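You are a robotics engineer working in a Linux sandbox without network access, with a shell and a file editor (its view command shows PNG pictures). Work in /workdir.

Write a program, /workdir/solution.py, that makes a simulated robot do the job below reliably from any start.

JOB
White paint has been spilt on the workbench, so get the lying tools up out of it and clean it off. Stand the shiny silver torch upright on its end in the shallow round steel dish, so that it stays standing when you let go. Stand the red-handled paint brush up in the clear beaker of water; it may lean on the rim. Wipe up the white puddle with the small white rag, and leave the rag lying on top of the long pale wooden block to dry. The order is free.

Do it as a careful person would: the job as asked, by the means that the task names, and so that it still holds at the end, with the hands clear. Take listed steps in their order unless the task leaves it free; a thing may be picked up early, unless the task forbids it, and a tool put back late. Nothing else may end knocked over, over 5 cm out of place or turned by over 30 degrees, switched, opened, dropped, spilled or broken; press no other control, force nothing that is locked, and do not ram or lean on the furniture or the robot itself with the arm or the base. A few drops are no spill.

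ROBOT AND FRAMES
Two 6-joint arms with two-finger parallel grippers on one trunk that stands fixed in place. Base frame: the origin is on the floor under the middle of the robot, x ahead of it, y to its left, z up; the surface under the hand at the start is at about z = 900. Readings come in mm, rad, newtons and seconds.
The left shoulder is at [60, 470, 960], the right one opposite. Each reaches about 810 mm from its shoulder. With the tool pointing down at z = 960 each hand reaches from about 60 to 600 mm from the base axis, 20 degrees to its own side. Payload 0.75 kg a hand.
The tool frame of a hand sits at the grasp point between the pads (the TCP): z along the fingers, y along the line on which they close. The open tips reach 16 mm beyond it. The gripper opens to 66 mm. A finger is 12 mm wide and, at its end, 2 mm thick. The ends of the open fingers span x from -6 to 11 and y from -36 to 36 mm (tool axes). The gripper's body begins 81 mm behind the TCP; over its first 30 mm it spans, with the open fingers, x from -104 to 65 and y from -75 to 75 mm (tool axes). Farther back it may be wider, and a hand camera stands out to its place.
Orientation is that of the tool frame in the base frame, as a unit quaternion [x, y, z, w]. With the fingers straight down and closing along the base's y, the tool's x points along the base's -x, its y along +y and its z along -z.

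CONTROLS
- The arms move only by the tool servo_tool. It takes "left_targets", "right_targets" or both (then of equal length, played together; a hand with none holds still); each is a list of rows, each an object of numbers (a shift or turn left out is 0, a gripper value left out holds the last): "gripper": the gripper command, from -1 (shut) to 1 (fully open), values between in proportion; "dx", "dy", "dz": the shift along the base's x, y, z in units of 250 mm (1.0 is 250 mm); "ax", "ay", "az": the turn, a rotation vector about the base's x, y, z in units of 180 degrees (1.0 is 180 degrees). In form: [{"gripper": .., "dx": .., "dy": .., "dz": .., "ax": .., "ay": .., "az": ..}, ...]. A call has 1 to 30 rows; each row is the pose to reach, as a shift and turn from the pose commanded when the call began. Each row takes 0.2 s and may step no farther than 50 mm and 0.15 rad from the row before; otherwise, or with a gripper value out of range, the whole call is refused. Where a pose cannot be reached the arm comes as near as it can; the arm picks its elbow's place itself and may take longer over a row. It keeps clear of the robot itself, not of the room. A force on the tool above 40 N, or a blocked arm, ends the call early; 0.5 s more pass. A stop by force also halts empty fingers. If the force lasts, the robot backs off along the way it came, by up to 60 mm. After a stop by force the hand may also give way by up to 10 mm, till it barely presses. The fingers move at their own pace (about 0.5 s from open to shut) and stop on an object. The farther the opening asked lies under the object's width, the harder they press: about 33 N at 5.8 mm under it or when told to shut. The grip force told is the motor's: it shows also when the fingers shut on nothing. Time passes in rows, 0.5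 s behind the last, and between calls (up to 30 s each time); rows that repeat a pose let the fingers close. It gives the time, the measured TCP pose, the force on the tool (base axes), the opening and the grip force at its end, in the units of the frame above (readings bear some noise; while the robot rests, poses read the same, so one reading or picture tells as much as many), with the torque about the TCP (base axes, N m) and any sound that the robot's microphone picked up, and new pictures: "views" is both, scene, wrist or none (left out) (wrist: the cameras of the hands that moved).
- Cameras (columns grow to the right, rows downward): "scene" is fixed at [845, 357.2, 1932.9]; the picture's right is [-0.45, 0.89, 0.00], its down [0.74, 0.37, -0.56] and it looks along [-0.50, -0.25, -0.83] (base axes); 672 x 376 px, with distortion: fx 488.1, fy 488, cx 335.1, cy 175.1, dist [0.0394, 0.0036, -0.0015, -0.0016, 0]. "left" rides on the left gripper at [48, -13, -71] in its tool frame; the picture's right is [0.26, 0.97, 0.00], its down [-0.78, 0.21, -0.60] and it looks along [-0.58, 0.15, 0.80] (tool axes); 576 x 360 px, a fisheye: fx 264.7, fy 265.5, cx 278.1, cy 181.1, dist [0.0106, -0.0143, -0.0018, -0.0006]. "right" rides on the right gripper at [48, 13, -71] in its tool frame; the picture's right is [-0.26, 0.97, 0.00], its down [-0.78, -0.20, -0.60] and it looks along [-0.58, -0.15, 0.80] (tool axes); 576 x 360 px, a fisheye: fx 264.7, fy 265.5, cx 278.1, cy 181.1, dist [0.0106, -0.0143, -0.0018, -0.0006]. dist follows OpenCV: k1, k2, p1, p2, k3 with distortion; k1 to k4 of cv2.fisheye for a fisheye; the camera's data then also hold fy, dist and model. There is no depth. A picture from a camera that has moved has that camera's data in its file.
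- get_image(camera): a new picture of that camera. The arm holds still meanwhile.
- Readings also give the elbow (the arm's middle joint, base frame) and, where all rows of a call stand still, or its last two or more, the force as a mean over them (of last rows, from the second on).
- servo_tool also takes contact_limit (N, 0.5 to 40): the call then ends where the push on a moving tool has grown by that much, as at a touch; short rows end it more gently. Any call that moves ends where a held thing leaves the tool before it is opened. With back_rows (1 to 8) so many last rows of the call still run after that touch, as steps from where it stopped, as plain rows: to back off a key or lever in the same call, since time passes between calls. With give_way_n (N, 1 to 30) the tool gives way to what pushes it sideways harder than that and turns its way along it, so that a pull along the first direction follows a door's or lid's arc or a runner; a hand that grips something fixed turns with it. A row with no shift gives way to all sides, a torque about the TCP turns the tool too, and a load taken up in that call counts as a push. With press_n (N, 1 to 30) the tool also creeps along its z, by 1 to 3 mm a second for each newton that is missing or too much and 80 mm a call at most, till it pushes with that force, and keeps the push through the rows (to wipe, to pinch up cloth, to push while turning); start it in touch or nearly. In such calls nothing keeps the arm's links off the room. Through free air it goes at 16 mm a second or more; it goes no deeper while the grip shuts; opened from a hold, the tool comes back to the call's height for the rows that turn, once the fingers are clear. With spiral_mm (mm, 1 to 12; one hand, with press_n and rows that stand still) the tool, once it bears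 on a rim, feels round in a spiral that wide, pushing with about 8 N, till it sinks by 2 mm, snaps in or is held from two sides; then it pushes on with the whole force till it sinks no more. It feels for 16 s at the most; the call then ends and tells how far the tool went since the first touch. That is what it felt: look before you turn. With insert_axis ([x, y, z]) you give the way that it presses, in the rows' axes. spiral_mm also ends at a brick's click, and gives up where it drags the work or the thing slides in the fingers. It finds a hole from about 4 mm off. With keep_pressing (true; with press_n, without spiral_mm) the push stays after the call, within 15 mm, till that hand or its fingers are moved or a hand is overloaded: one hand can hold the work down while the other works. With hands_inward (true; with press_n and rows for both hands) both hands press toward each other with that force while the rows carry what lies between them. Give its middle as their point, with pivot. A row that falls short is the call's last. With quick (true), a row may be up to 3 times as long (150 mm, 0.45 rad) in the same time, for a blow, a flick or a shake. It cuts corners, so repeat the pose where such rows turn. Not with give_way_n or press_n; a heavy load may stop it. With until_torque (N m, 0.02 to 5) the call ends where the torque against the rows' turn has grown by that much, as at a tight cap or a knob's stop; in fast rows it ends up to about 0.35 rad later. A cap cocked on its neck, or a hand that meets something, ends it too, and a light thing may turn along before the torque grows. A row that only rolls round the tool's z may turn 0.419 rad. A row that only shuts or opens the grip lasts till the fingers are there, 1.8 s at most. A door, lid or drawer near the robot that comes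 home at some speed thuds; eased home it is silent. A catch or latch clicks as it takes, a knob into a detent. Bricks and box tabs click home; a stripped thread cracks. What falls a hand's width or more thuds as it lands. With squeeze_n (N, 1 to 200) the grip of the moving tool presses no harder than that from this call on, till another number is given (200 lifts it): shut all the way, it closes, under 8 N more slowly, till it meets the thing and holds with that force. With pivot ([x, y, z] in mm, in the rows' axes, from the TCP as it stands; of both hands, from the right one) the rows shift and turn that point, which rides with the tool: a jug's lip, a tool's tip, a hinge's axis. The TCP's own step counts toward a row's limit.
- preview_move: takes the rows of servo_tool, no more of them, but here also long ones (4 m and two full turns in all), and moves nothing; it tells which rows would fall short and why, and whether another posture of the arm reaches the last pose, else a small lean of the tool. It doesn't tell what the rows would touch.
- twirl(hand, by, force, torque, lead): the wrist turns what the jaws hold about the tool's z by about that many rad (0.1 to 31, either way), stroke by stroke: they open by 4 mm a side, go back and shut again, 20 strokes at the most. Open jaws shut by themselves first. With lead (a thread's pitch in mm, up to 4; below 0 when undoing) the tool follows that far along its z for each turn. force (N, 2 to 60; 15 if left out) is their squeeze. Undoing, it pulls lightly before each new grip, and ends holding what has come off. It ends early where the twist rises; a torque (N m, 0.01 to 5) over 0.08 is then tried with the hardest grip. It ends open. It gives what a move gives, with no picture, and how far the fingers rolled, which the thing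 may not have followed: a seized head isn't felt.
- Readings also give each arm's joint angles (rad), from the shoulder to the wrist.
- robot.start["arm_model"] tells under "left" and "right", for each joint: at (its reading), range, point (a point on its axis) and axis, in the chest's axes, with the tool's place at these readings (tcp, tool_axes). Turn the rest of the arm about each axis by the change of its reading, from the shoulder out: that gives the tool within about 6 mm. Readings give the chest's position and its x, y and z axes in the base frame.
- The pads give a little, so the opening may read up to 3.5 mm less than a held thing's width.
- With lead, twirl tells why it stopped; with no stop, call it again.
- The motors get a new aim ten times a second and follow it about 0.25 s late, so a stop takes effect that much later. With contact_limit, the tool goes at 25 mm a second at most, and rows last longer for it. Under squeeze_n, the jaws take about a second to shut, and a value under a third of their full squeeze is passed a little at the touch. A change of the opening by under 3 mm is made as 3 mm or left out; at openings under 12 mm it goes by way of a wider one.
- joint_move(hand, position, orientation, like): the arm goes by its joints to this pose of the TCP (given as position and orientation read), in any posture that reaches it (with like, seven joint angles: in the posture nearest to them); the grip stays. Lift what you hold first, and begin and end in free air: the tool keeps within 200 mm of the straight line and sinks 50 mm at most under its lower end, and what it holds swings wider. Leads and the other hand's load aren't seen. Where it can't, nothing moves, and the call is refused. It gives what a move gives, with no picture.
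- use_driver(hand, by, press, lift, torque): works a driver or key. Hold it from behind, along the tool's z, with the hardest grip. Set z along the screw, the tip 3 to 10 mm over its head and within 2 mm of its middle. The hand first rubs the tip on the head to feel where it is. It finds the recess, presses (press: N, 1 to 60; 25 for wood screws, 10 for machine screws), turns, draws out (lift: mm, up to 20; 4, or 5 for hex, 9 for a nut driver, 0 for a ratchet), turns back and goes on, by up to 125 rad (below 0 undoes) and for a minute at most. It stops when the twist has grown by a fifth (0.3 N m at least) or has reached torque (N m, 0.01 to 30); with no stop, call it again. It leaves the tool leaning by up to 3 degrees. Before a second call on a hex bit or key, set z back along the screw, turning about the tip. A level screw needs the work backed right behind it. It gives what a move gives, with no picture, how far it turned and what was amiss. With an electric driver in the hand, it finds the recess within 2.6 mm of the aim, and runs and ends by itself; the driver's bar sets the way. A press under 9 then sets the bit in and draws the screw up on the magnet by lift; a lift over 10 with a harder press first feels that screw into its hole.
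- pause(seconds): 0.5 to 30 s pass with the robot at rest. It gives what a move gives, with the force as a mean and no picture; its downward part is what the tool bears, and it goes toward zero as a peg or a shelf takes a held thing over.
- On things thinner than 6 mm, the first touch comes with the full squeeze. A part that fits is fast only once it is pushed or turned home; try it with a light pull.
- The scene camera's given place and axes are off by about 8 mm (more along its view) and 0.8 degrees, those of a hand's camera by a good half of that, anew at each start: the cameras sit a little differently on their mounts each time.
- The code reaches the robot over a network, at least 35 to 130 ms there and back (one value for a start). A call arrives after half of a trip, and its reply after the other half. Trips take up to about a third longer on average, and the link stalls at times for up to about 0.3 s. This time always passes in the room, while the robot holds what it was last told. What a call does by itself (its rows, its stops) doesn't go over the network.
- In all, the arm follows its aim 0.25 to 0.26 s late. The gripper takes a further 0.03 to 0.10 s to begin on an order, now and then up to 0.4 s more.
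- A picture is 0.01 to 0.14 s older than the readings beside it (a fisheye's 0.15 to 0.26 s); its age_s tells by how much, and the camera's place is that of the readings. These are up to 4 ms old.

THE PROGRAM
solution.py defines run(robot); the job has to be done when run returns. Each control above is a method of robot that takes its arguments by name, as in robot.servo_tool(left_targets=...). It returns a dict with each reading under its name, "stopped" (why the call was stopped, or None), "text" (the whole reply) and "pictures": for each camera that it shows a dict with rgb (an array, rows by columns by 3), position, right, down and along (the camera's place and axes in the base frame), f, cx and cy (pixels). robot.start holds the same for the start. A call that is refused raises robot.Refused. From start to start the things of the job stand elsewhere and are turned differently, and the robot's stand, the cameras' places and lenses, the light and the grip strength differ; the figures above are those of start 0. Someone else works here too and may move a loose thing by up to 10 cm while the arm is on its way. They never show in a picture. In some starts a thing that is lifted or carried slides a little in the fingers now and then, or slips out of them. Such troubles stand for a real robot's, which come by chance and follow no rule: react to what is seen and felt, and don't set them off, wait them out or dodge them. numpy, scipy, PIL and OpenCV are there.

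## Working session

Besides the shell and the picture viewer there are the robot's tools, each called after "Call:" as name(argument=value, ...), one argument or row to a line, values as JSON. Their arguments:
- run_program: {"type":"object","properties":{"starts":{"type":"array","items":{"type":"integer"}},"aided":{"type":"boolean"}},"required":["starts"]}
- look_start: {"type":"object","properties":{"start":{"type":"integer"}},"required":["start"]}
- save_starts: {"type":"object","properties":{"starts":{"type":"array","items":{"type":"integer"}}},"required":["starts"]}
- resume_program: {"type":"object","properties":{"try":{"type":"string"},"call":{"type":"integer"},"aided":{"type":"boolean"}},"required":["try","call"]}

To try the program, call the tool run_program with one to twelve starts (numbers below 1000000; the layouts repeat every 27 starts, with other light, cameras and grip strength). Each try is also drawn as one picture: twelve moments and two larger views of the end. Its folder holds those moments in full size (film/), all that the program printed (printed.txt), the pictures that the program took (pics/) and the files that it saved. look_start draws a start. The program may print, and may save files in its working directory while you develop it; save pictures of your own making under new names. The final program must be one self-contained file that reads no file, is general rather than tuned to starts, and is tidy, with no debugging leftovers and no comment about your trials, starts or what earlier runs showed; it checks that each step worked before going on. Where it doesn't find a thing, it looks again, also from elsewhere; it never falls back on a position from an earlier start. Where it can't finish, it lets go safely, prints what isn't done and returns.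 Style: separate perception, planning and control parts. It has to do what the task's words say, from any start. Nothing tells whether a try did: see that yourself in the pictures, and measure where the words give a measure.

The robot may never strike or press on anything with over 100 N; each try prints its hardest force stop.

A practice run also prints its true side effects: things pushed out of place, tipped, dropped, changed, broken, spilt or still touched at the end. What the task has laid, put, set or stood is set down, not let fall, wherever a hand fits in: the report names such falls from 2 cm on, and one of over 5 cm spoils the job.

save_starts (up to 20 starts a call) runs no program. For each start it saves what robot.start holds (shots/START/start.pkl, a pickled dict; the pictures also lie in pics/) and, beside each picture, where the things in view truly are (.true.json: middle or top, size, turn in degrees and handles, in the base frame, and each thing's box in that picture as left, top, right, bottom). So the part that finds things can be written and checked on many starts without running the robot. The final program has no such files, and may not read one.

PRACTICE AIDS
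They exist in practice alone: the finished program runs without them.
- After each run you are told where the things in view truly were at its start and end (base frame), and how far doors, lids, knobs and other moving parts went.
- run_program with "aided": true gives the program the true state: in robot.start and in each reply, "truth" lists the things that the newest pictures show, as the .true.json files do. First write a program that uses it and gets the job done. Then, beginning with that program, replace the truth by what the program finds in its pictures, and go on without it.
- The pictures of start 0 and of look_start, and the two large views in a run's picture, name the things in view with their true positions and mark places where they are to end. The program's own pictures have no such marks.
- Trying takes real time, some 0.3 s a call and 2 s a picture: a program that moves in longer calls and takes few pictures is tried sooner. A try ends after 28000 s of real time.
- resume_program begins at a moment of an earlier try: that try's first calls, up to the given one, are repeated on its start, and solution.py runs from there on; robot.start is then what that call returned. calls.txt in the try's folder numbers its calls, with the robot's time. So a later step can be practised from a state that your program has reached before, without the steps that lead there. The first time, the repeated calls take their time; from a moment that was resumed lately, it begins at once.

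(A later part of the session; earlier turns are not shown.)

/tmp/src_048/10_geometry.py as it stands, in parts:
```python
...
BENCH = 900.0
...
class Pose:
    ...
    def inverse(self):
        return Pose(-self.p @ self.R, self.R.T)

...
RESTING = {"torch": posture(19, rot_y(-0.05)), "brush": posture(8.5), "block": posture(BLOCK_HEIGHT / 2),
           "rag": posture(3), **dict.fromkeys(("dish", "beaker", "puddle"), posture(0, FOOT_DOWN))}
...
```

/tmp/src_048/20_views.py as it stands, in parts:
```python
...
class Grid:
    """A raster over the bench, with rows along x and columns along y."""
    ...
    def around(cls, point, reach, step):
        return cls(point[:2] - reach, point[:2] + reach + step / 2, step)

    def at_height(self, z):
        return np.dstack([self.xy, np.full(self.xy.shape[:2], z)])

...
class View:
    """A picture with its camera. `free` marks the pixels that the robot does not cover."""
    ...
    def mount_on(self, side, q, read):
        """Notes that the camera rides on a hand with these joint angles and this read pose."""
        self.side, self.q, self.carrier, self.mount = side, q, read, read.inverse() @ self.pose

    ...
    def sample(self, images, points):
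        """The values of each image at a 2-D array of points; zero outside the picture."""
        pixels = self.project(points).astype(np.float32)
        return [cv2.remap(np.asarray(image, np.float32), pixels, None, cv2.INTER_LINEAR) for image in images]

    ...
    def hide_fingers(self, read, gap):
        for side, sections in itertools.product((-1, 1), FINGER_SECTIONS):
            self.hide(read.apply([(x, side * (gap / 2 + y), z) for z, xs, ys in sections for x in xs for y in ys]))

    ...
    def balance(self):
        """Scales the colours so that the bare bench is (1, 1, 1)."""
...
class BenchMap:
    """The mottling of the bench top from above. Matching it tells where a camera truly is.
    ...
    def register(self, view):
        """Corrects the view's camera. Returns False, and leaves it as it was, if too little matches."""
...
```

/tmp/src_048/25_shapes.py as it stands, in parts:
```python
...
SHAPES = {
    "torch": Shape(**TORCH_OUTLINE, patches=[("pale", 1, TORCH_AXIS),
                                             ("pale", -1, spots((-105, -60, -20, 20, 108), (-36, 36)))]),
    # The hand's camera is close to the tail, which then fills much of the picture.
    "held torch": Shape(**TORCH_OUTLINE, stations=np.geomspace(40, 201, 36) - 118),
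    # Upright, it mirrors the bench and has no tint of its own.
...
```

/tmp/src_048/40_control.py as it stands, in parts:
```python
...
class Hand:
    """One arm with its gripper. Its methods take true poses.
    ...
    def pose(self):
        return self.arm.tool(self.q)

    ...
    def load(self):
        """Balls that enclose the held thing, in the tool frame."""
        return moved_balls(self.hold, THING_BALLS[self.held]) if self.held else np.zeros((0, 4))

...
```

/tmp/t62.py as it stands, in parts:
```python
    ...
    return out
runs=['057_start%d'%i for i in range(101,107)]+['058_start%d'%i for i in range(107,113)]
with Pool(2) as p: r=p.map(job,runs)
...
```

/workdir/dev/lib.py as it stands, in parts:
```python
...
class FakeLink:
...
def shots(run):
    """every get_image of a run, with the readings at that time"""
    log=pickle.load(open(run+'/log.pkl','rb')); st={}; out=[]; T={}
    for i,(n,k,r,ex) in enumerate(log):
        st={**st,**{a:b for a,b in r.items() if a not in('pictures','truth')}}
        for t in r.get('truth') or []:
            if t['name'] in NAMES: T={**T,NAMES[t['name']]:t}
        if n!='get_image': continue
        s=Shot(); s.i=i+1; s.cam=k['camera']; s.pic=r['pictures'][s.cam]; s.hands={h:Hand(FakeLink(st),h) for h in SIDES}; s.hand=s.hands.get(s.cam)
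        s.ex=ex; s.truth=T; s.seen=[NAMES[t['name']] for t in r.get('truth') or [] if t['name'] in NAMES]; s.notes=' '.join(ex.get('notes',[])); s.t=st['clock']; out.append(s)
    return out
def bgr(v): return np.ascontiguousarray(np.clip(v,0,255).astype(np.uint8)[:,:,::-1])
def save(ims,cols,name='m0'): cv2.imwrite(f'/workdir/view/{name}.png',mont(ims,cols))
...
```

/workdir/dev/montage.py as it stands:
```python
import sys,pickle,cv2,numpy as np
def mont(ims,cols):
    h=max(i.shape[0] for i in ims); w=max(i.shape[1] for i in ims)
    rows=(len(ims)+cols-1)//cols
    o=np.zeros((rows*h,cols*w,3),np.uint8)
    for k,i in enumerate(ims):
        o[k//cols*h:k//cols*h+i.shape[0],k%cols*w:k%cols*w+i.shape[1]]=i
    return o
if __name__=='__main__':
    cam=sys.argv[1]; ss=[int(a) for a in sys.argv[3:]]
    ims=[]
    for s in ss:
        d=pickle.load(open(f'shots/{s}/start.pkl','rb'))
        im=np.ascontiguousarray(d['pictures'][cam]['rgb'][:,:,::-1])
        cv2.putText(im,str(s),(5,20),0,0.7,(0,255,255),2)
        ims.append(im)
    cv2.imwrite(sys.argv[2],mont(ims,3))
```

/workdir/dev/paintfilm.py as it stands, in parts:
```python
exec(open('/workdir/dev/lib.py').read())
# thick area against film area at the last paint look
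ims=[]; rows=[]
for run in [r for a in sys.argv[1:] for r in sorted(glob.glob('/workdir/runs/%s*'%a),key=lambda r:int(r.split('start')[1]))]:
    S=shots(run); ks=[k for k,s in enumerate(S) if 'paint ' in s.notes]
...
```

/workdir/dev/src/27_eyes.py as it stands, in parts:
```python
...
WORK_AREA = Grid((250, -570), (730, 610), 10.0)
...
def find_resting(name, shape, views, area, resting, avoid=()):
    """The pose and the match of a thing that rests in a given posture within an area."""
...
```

View /workdir/view/m0.png

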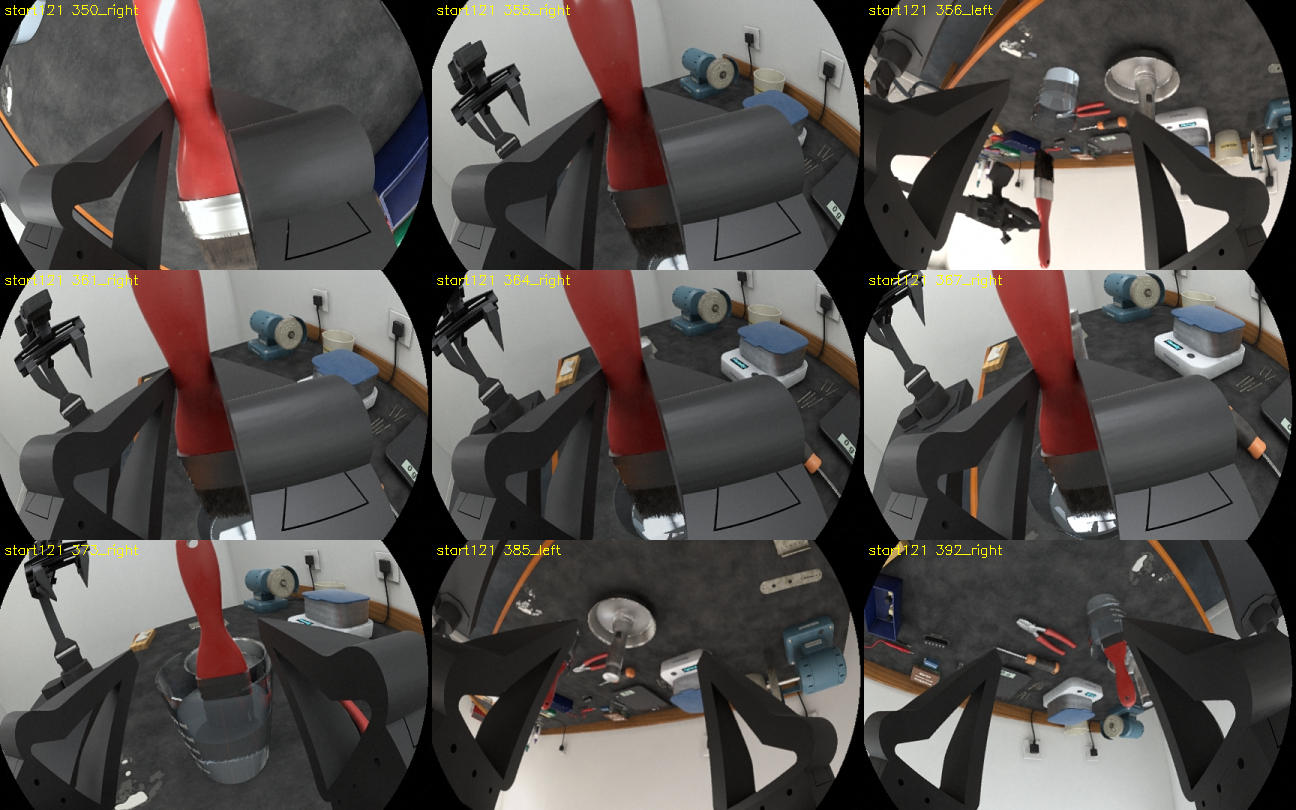

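```bash
cd /workdir; cat > /tmp/t64.py <<'EOF'
exec(open('/workdir/dev/lib.py').read())
import os
s0=pickle.load(open('/workdir/shots/0/start.pkl','rb'))
def job(run):
    run='/workdir/runs/'+run+'/pics/'
    def view(n):
        j=json.load(open(run+n+'.json')); j['rgb']=cv2.imread(run+n+'.png')[...,::-1]; v=View(j)
        side=n.split('_')[1]
        if side!='scene':
            h=Hand(FakeLink(s0),side); m=h.read.inverse()@View(s0['pictures'][side]).pose
            read=v.pose@m.inverse(); v.mount_on(side,h.q,read); v.hide_fingers(read,66)
        v.balance(); return v
    names=sorted(f[:-4] for f in os.listdir(run) if f.endswith('png')); kinds=[n.split('_')[1] for n in names]
    idx=[i for i,n in enumerate(names) if 'scene' in n and kinds[i+1:i+5]==['left','left','right','right']]
    first=[view(x) for x in names[idx[0]:idx[0]+5]]; M=BenchMap(first)
    P,m=find_resting('puddle',SHAPES['puddle'],first,WORK_AREA,RESTING['puddle']); g=Grid.around(P.p,80,1.0); out=[]
    for i in range(idx[0]+5,len(names)-1):
        if kinds[i]!='scene' and kinds[i+1]=='scene' and int(names[i][:3])-int(names[i-1][:3])>5 and int(names[i+1][:3])-int(names[i][:3])==1:
            v=view(names[i]); M.register(v)
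            im=bgr(v.sample([v.colour*50*(0.5+0.5*v.free[...,None])],g.at_height(BENCH))[0]); cv2.putText(im,run.split('start')[1].split('/')[0]+' '+names[i][:5],(2,12),0,.42,(0,255,255)); out.append(im)
    while len(out)%8: out.append(out[0]*0)
    return out
save([im for r in sys.argv[1:] for im in job(r)],8)
EOF
python /tmp/t64.py 060_start122 056_start96; sed -n 289,340p dev/src/30_planning.py
```

```text
class Wiping:
    """The tool poses for wiping with a rag that lies along `yaw`.

    The rag is pinched at its middle, so it bears on the bench mostly with its two ends.
    The pinch raises the far end, so the hand pitches by DIP to dab with that one.
    The fingertips stay within REACH of the puddle's middle, as the bench may end just beyond.
    """

    REACH, END, DIP = 42.0, 28.0, 0.25

    def __init__(self, side, hold, puddle, yaw):
        self.hold, self.frame = hold, Pose(puddle, rot_z(yaw))
        # Clear of the view of the puddle, yet over the bench in case the rag falls.
        self.aside = self.at(0, 0).shifted((15, math.copysign(120, SHOULDERS[side][1]), 130))
        self.poses = [self.aside, self.at(self.REACH - self.END, 0, self.DIP),
                      *(self.at(*self.REACH * heading(quarter * math.pi / 2)[:2]) for quarter in range(4))]

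    def at(self, along, across, dip=0.0):
        offset = np.array([along, across, 0]) / max(1, math.hypot(along, across) / self.REACH)
        return flat_pose(self.hold, self.frame.apply(offset), self.frame.yaw, dip)

    def strokes(self, count):
        """Two strokes that push the paint together, away from the bench's front edge; each time on another strip."""
        along, meeting = (10, -12, 0)[count % 3], math.copysign(10, self.frame.R[0, 1])
        return [[self.at(along, start), self.at(along, meeting)] for start in (-self.REACH, self.REACH)]

    def dab(self, point, count):
        """The pose that rests an end of the rag on a point, each time with another part of it."""
        along, across, _ = self.frame.inverse().apply(point) + 6 * heading(2.4 * count)
        return self.at(along - self.END, across, self.DIP) if along > 0 else self.at(along + self.END, across)


def wiping_options(puddle, planner, hold):
    """Headings in which a held rag can be drawn to and fro across the puddle."""
    options = []
    for offset in np.radians(np.arange(-60, 61, 15)):
        wiping = Wiping(planner.side, hold, puddle.p, planner.outward(puddle.p) + offset)
        options.append((planner.series_cost(wiping.poses) + abs(offset), wiping))
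    return options
```

View /workdir/view/m0.png

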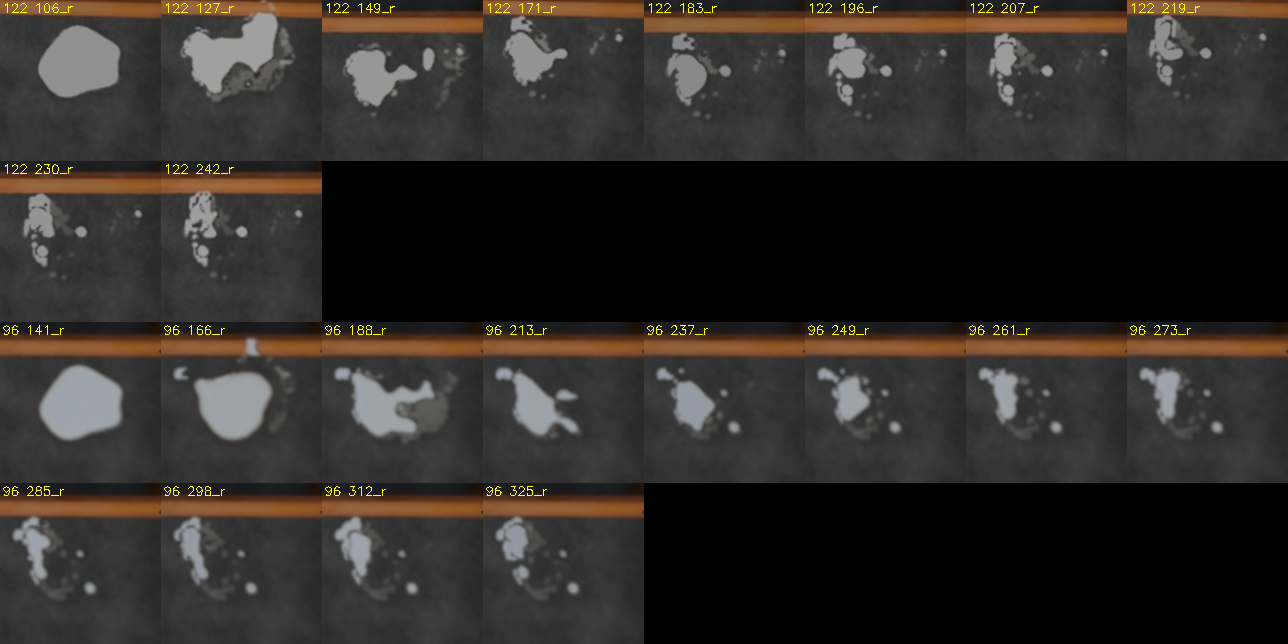

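```bash
cd /workdir; python /tmp/t64.py 058_start108 059_start115
```

```text
(no output)
```

View /workdir/view/m0.png

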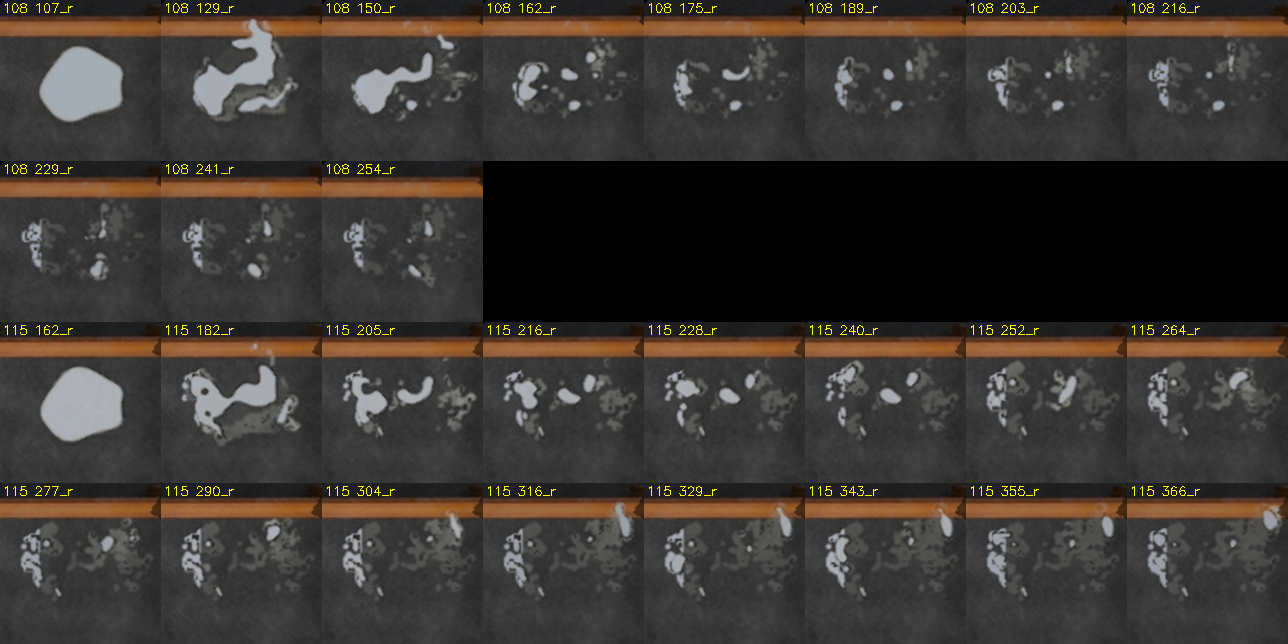

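Call:
run_program(
  starts=[124,125,126,127],
)

```text
start 124: the program ran to its end; ended at 920 s after 407 calls; force stops 0; side effects: none; picture: runs/061_start124/film.png
truly, at the start (base frame, mm): torch middle [434.0, 257.0, 922.0], turned 127.0 degrees; steel parts dish middle [634.0, 44.0, 921.0], turned -10.0 degrees; paint brush middle [526.0, -329.0, 908.0], turned -75.0 degrees; water beaker middle [536.0, -124.0, 960.0], turned 74.0 degrees; white rag middle [595.0, 191.0, 903.0], its own corners [[542.0, 207.0, 903.0], [614.0, 143.0, 903.0], [647.0, 173.0, 903.0], [575.0, 237.0, 903.0]], 100% lying open; maple offcut middle [490.0, 446.0, 910.0], turned 93.0 degrees; guitar neck middle [204.0, -821.0, 992.0], turned -21.0 degrees; sixth tuning peg middle [36.0, -712.0, 975.0], turned to 0.0 degrees (shut 0.0, open 360.0); inner neck holder bar middle [259.0, -857.0, 1020.0], turned to -0.0 degrees (shut 0.0, open 110.0); fifth tuning peg middle [1.0, -701.0, 966.0], turned to 0.0 degrees (shut 0.0, open 360.0); outer neck holder bar middle [95.0, -796.0, 980.0], turned to 0.6 degrees (shut 0.0, open 110.0); sanding block middle [628.0, -589.0, 910.0], turned -42.0 degrees; fourth tuning peg middle [-34.0, -690.0, 956.0], turned to 0.0 degrees (shut 0.0, open 360.0)
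truly, at the end (base frame, mm): torch middle [628.0, 49.0, 996.0], turned -47.0 degrees; steel parts dish middle [634.0, 44.0, 921.0], turned -10.0 degrees; paint brush middle [547.0, -100.0, 1002.0], turned -115.0 degrees; water beaker middle [536.0, -124.0, 960.0], turned 74.0 degrees; white rag middle [494.0, 457.0, 928.0], its own corners [[483.0, 507.0, 923.0], [475.0, 419.0, 923.0], [495.0, 413.0, 923.0], [498.0, 494.0, 922.0]], 73% lying open; maple offcut middle [490.0, 446.0, 910.0], turned 93.0 degrees; sixth tuning peg middle [36.0, -712.0, 975.0], turned to 0.0 degrees (shut 0.0, open 360.0); guitar neck middle [204.0, -821.0, 992.0], turned -21.0 degrees; inner neck holder bar middle [259.0, -857.0, 1020.0], turned to -0.0 degrees (shut 0.0, open 110.0); fifth tuning peg middle [1.0, -701.0, 966.0], turned to 0.0 degrees (shut 0.0, open 360.0); outer neck holder bar middle [95.0, -796.0, 980.0], turned to 0.6 degrees (shut 0.0, open 110.0); old bridge plate middle [600.0, 450.0, 906.0], turned -90.0 degrees
truly, parts that move: sixth tuning peg turns from 0 (shut) to 360 (open) degrees: 0 at the start, 0 to 0 on the way, 0 at the end; inner neck holder bar turns from 0 (shut) to 110 (open) degrees: -0 at the start, -0 to -0 on the way, -0 at the end; fifth tuning peg turns from 0 (shut) to 360 (open) degrees: 0 at the start, 0 to 0 on the way, 0 at the end; outer neck holder bar turns from 0 (shut) to 110 (open) degrees: 0.6 at the start, 0.6 to 0.6 on the way, 0.6 at the end; fourth tuning peg turns from 0 (shut) to 360 (open) degrees: 0 at the start, 0 to 0 on the way, 0 at the end; cleaner start key slides from 0 (shut) to 2 (open) mm: -0 at the start, -0 to -0 on the way, -0 at the end; cleaner lid turns from 0 (shut) to 105 (open) degrees: -0 at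 the start, -0 to -0 on the way, -0 at the end; buffing wheel turns from 0 (shut) to 360 (open) degrees: 0 at the start, 0 to 0 on the way, 0 at the end
The rag took no more paint: 14% of the puddle's area is left.

start 125: the program ran to its end; ended at 909 s after 411 calls; force stops 0; side effects: none; picture: runs/061_start125/film.png
truly, at the start (base frame, mm): torch middle [424.0, 138.0, 922.0], turned 16.0 degrees; steel parts dish middle [646.0, 87.0, 921.0], turned 16.0 degrees; paint brush middle [444.0, -400.0, 908.0], turned 87.0 degrees; water beaker middle [547.0, -80.0, 960.0], turned -107.0 degrees; white rag middle [595.0, 241.0, 903.0], its own corners [[542.0, 257.0, 903.0], [614.0, 193.0, 903.0], [647.0, 223.0, 903.0], [575.0, 287.0, 903.0]], 100% lying open; maple offcut middle [464.0, 431.0, 910.0], turned 50.0 degrees; guitar neck middle [204.0, -771.0, 992.0], turned -21.0 degrees; inner neck holder bar middle [259.0, -807.0, 1020.0], turned to -0.0 degrees (shut 0.0, open 110.0); outer neck holder bar middle [95.0, -746.0, 980.0], turned to 0.6 degrees (shut 0.0, open 110.0); G guitar string middle [282.0, -815.0, 933.0]; B guitar string middle [300.0, -821.0, 941.0]; high E guitar string middle [324.0, -824.0, 944.0]; sanding block middle [628.0, -539.0, 910.0], turned -42.0 degrees; D guitar string middle [277.0, -820.0, 930.0]; A guitar string middle [282.0, -833.0, 932.0]; low E guitar string middle [292.0, -842.0, 934.0]
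truly, at the end (base frame, mm): torch middle [648.0, 95.0, 996.0], turned -43.0 degrees; steel parts dish middle [646.0, 87.0, 921.0], turned 16.0 degrees; paint brush middle [573.0, -73.0, 1002.0], turned -165.0 degrees; water beaker middle [547.0, -80.0, 960.0], turned -107.0 degrees; white rag middle [455.0, 433.0, 928.0], its own corners [[427.0, 393.0, 923.0], [498.0, 443.0, 923.0], [488.0, 465.0, 923.0], [420.0, 410.0, 923.0]], 73% lying open; maple offcut middle [464.0, 431.0, 910.0], turned 50.0 degrees; guitar neck middle [204.0, -771.0, 992.0], turned -21.0 degrees; inner neck holder bar middle [259.0, -807.0, 1020.0], turned to -0.0 degrees (shut 0.0, open 110.0); sixth tuning peg middle [36.0, -662.0, 975.0], turned to 0.0 degrees (shut 0.0, open 360.0); outer neck holder bar middle [95.0, -746.0, 980.0], turned to 0.6 degrees (shut 0.0, open 110.0); G guitar string middle [282.0, -815.0, 933.0]; B guitar string middle [300.0, -821.0, 941.0]; high E guitar string middle [324.0, -824.0, 944.0]; D guitar string middle [277.0, -820.0, 930.0]; old bridge plate middle [600.0, 500.0, 906.0], turned -90.0 degrees; A guitar string middle [282.0, -833.0, 932.0]
truly, parts that move: inner neck holder bar turns from 0 (shut) to 110 (open) degrees: -0 at the start, -0 to -0 on the way, -0 at the end; outer neck holder bar turns from 0 (shut) to 110 (open) degrees: 0.6 at the start, 0.6 to 0.6 on the way, 0.6 at the end; sixth tuning peg turns from 0 (shut) to 360 (open) degrees: 0 at the start, 0 to 0 on the way, 0 at the end; cleaner start key slides from 0 (shut) to 2 (open) mm: -0 at the start, -0 to -0 on the way, -0 at the end; cleaner lid turns from 0 (shut) to 105 (open) degrees: -0 at the start, -0 to -0 on the way, -0 at the end; buffing wheel turns from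 0 (shut) to 360 (open) degrees: 0 at the start, 0 to 0 on the way, 0 at the end; kitchen scale tare button slides from 0 (shut) to 2 (open) mm: -0 at the start, -0 to -0 on the way, -0 at the end; fifth tuning peg turns from 0 (shut) to 360 (open) degrees: 0 at the start, 0 to 0 on the way, 0 at the end
The rag took no more paint: 15% of the puddle's area is left.

start 126: the program ran to its end; ended at 831 s after 371 calls; force stops 0; side effects: none; picture: runs/061_start126/film.png
truly, at the start (base frame, mm): torch middle [455.0, 114.0, 922.0], turned -89.0 degrees; steel parts dish middle [598.0, 99.0, 921.0], turned 101.0 degrees; paint brush middle [428.0, -389.0, 908.0], turned 176.0 degrees; water beaker middle [512.0, -140.0, 960.0], turned -21.0 degrees; white rag middle [545.0, 241.0, 903.0], its own corners [[492.0, 257.0, 903.0], [564.0, 193.0, 903.0], [597.0, 223.0, 903.0], [525.0, 287.0, 903.0]], 100% lying open; maple offcut middle [390.0, 522.0, 910.0], turned -20.0 degrees; guitar neck middle [154.0, -771.0, 992.0], turned -21.0 degrees; inner neck holder bar middle [209.0, -807.0, 1020.0], turned to -0.0 degrees (shut 0.0, open 110.0); sanding block middle [578.0, -539.0, 910.0], turned -42.0 degrees; high E guitar string middle [274.0, -824.0, 944.0]; B guitar string middle [250.0, -821.0, 941.0]; outer neck holder bar middle [45.0, -746.0, 980.0], turned to 0.6 degrees (shut 0.0, open 110.0); G guitar string middle [232.0, -815.0, 933.0]; D guitar string middle [227.0, -820.0, 930.0]; A guitar string middle [232.0, -833.0, 932.0]; low E guitar string middle [242.0, -842.0, 934.0]
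truly, at the end (base frame, mm): torch middle [596.0, 101.0, 996.0], turned -10.0 degrees; steel parts dish middle [598.0, 99.0, 921.0], turned 101.0 degrees; paint brush middle [538.0, -135.0, 1002.0], turned -168.0 degrees; water beaker middle [512.0, -140.0, 960.0], turned -21.0 degrees; white rag middle [383.0, 521.0, 924.0], its own corners [[333.0, 521.0, 923.0], [410.0, 485.0, 923.0], [430.0, 518.0, 923.0], [356.0, 558.0, 923.0]], 91% lying open; maple offcut middle [390.0, 522.0, 910.0], turned -20.0 degrees; guitar neck middle [154.0, -771.0, 992.0], turned -21.0 degrees; inner neck holder bar middle [209.0, -807.0, 1020.0], turned to -0.0 degrees (shut 0.0, open 110.0); old bridge plate middle [550.0, 500.0, 906.0], turned -90.0 degrees; outer neck holder bar middle [45.0, -746.0, 980.0], turned to 0.6 degrees (shut 0.0, open 110.0); sanding block middle [578.0, -539.0, 910.0], turned -42.0 degrees; B guitar string middle [250.0, -821.0, 941.0]; high E guitar string middle [274.0, -824.0, 944.0]; G guitar string middle [232.0, -815.0, 933.0]; D guitar string middle [227.0, -820.0, 930.0]
truly, parts that move: inner neck holder bar turns from 0 (shut) to 110 (open) degrees: -0 at the start, -0 to -0 on the way, -0 at the end; outer neck holder bar turns from 0 (shut) to 110 (open) degrees: 0.6 at the start, 0.6 to 0.6 on the way, 0.6 at the end; cleaner lid turns from 0 (shut) to 105 (open) degrees: -0 at the start, -0 to -0 on the way, -0 at the end; buffing wheel turns from 0 (shut) to 360 (open) degrees: 0 at the start, 0 to 0 on the way, 0 at the end; cleaner start key slides from 0 (shut) to 2 (open) mm: -0 at the start, -0 to -0 on the way, -0 at the end; kitchen scale tare button slides from 0 (shut) to 2 (open) mm: -0 at the start, -0 to -0 on the way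, -0 at the end; buffer power key slides from 0 (shut) to 2 (open) mm: -0 at the start, -0 to -0 on the way, -0 at the end; multimeter dial turns from 0 (shut) to 180 (open) degrees: 0 at the start, 0 to 0 on the way, 0 at the end
The rag took no more paint: 5% of the puddle's area is left.

start 127: the program ran to its end; ended at 932 s after 422 calls; force stops 0; side effects: none; picture: runs/061_start127/film.png
truly, at the start (base frame, mm): torch middle [369.0, 57.0, 922.0], turned -88.0 degrees; steel parts dish middle [490.0, 30.0, 921.0], turned -90.0 degrees; paint brush middle [421.0, -292.0, 908.0], turned 62.0 degrees; water beaker middle [460.0, -120.0, 960.0], turned -90.0 degrees; white rag middle [495.0, 191.0, 903.0], its own corners [[442.0, 207.0, 903.0], [514.0, 143.0, 903.0], [547.0, 173.0, 903.0], [475.0, 237.0, 903.0]], 100% lying open; maple offcut middle [321.0, 304.0, 910.0], turned -76.0 degrees; old bridge plate middle [500.0, 450.0, 906.0], turned -90.0 degrees; sanding block middle [528.0, -589.0, 910.0], turned -42.0 degrees; dull control plate middle [590.0, 430.0, 901.0], turned -95.0 degrees; black meter plug middle [597.0, -720.0, 967.0], turned -86.0 degrees; guitar neck middle [104.0, -821.0, 992.0], turned -21.0 degrees; inner neck holder bar middle [159.0, -857.0, 1020.0], turned to -0.0 degrees (shut 0.0, open 110.0); spare knob middle [654.0, -574.0, 912.0], turned -50.0 degrees; red meter plug middle [606.0, -738.0, 967.0], turned -86.0 degrees
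truly, at the end (base frame, mm): torch middle [482.0, 35.0, 996.0], turned -19.0 degrees; steel parts dish middle [490.0, 30.0, 921.0], turned -90.0 degrees; paint brush middle [486.0, -116.0, 1002.0], turned -171.0 degrees; water beaker middle [460.0, -120.0, 960.0], turned -90.0 degrees; white rag middle [312.0, 311.0, 925.0], its own corners [[287.0, 351.0, 923.0], [295.0, 271.0, 922.0], [337.0, 269.0, 923.0], [325.0, 353.0, 923.0]], 77% lying open; maple offcut middle [321.0, 304.0, 910.0], turned -76.0 degrees; old bridge plate middle [500.0, 450.0, 906.0], turned -90.0 degrees; sanding block middle [528.0, -589.0, 910.0], turned -42.0 degrees; dull control plate middle [590.0, 430.0, 901.0], turned -95.0 degrees; guitar neck middle [104.0, -821.0, 992.0], turned -21.0 degrees; inner neck holder bar middle [159.0, -857.0, 1020.0], turned to -0.0 degrees (shut 0.0, open 110.0)
truly, parts that move: inner neck holder bar turns from 0 (shut) to 110 (open) degrees: -0 at the start, -0 to -0 on the way, -0 at the end; cleaner start key slides from 0 (shut) to 2 (open) mm: -0 at the start, -0 to -0 on the way, -0 at the end; cleaner lid turns from 0 (shut) to 105 (open) degrees: -0 at the start, -0 to -0 on the way, -0 at the end; buffing wheel turns from 0 (shut) to 360 (open) degrees: 0 at the start, 0 to 0 on the way, 0 at the end; kitchen scale tare button slides from 0 (shut) to 2 (open) mm: -0 at the start, -0 to -0 on the way, -0 at the end; buffer power key slides from 0 (shut) to 2 (open) mm: -0 at the start, -0 to -0 on the way, -0 at the end; screwdriver case lid turns from 0 (shut) to 115 (open) degrees: -0 at the start, -0 to -0 on the way, -0 at the end; peg winder handle turns from 0 (shut) to 360 (open) degrees: 0 at the start, 0 to 0 on the way, 0 at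 the end
The rag took no more paint: 9% of the puddle's area is left.
```

```bash
cd /workdir
python - <<'EOF'
s=open('/tmp/t62.py').read()
s=s.replace("runs=['057_start%d'%i for i in range(101,107)]+['058_start%d'%i for i in range(107,113)]","runs=[os.path.basename(glob.glob('/workdir/runs/*_start%d'%i)[0]) for i in range(113,128)]")
s=s.replace("Grid.around(P.p,80,1.0)","Grid.around(P.p,100,1.25)").replace("<0.7))","<0.85))")
open('/tmp/t65.py','w').write(s)
EOF
OMP_NUM_THREADS=1 python /tmp/t65.py; md5sum solution.py runs/061_start127/solution.py; grep -n "open(\|truth\|pickle\|import " solution.py; cat runs/05[789]_*/printed.txt runs/06[01]_*/printed.txt | grep -c "Not done"; grep -H Setback runs/05[789]_*/printed.txt runs/06[01]_*/printed.txt
```

```text
ddeb05c51bec097f4bd6155f02f6bff0  solution.py
ddeb05c51bec097f4bd6155f02f6bff0  runs/061_start127/solution.py
6:import collections
7:import copy
8:import itertools
9:import math
10:from dataclasses import dataclass, replace
11:from functools import partial
13:import cv2
14:import numpy as np
15:from scipy.spatial.transform import Rotation
0
runs/057_start106/printed.txt:Setback: the rag was not found.
runs/058_start107/printed.txt:Setback: the brush slipped in the fingers.
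runs/058_start111/printed.txt:Setback: the brush slipped in the fingers.
runs/059_start115/printed.txt:Setback: the torch does not sit well in the fingers.
runs/059_start115/printed.txt:Setback: the torch slipped in the fingers.
runs/060_start119/printed.txt:Setback: the torch has moved.
runs/060_start120/printed.txt:Setback: the brush does not sit well in the fingers.
```

View /workdir/view/m0.png

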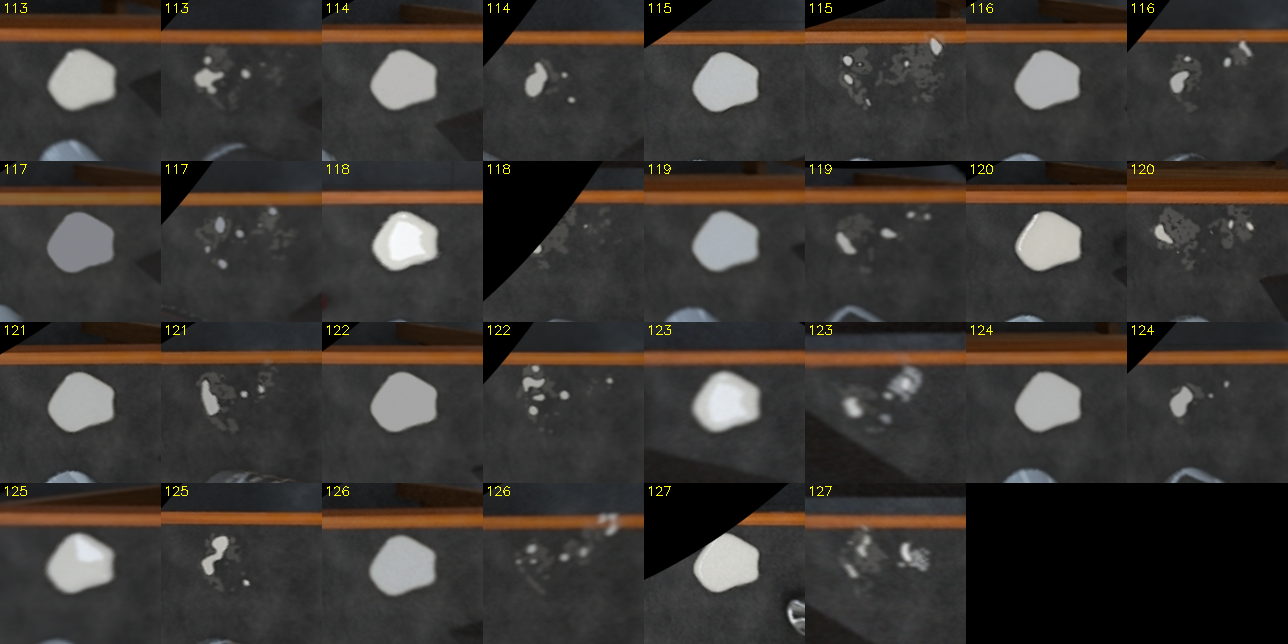

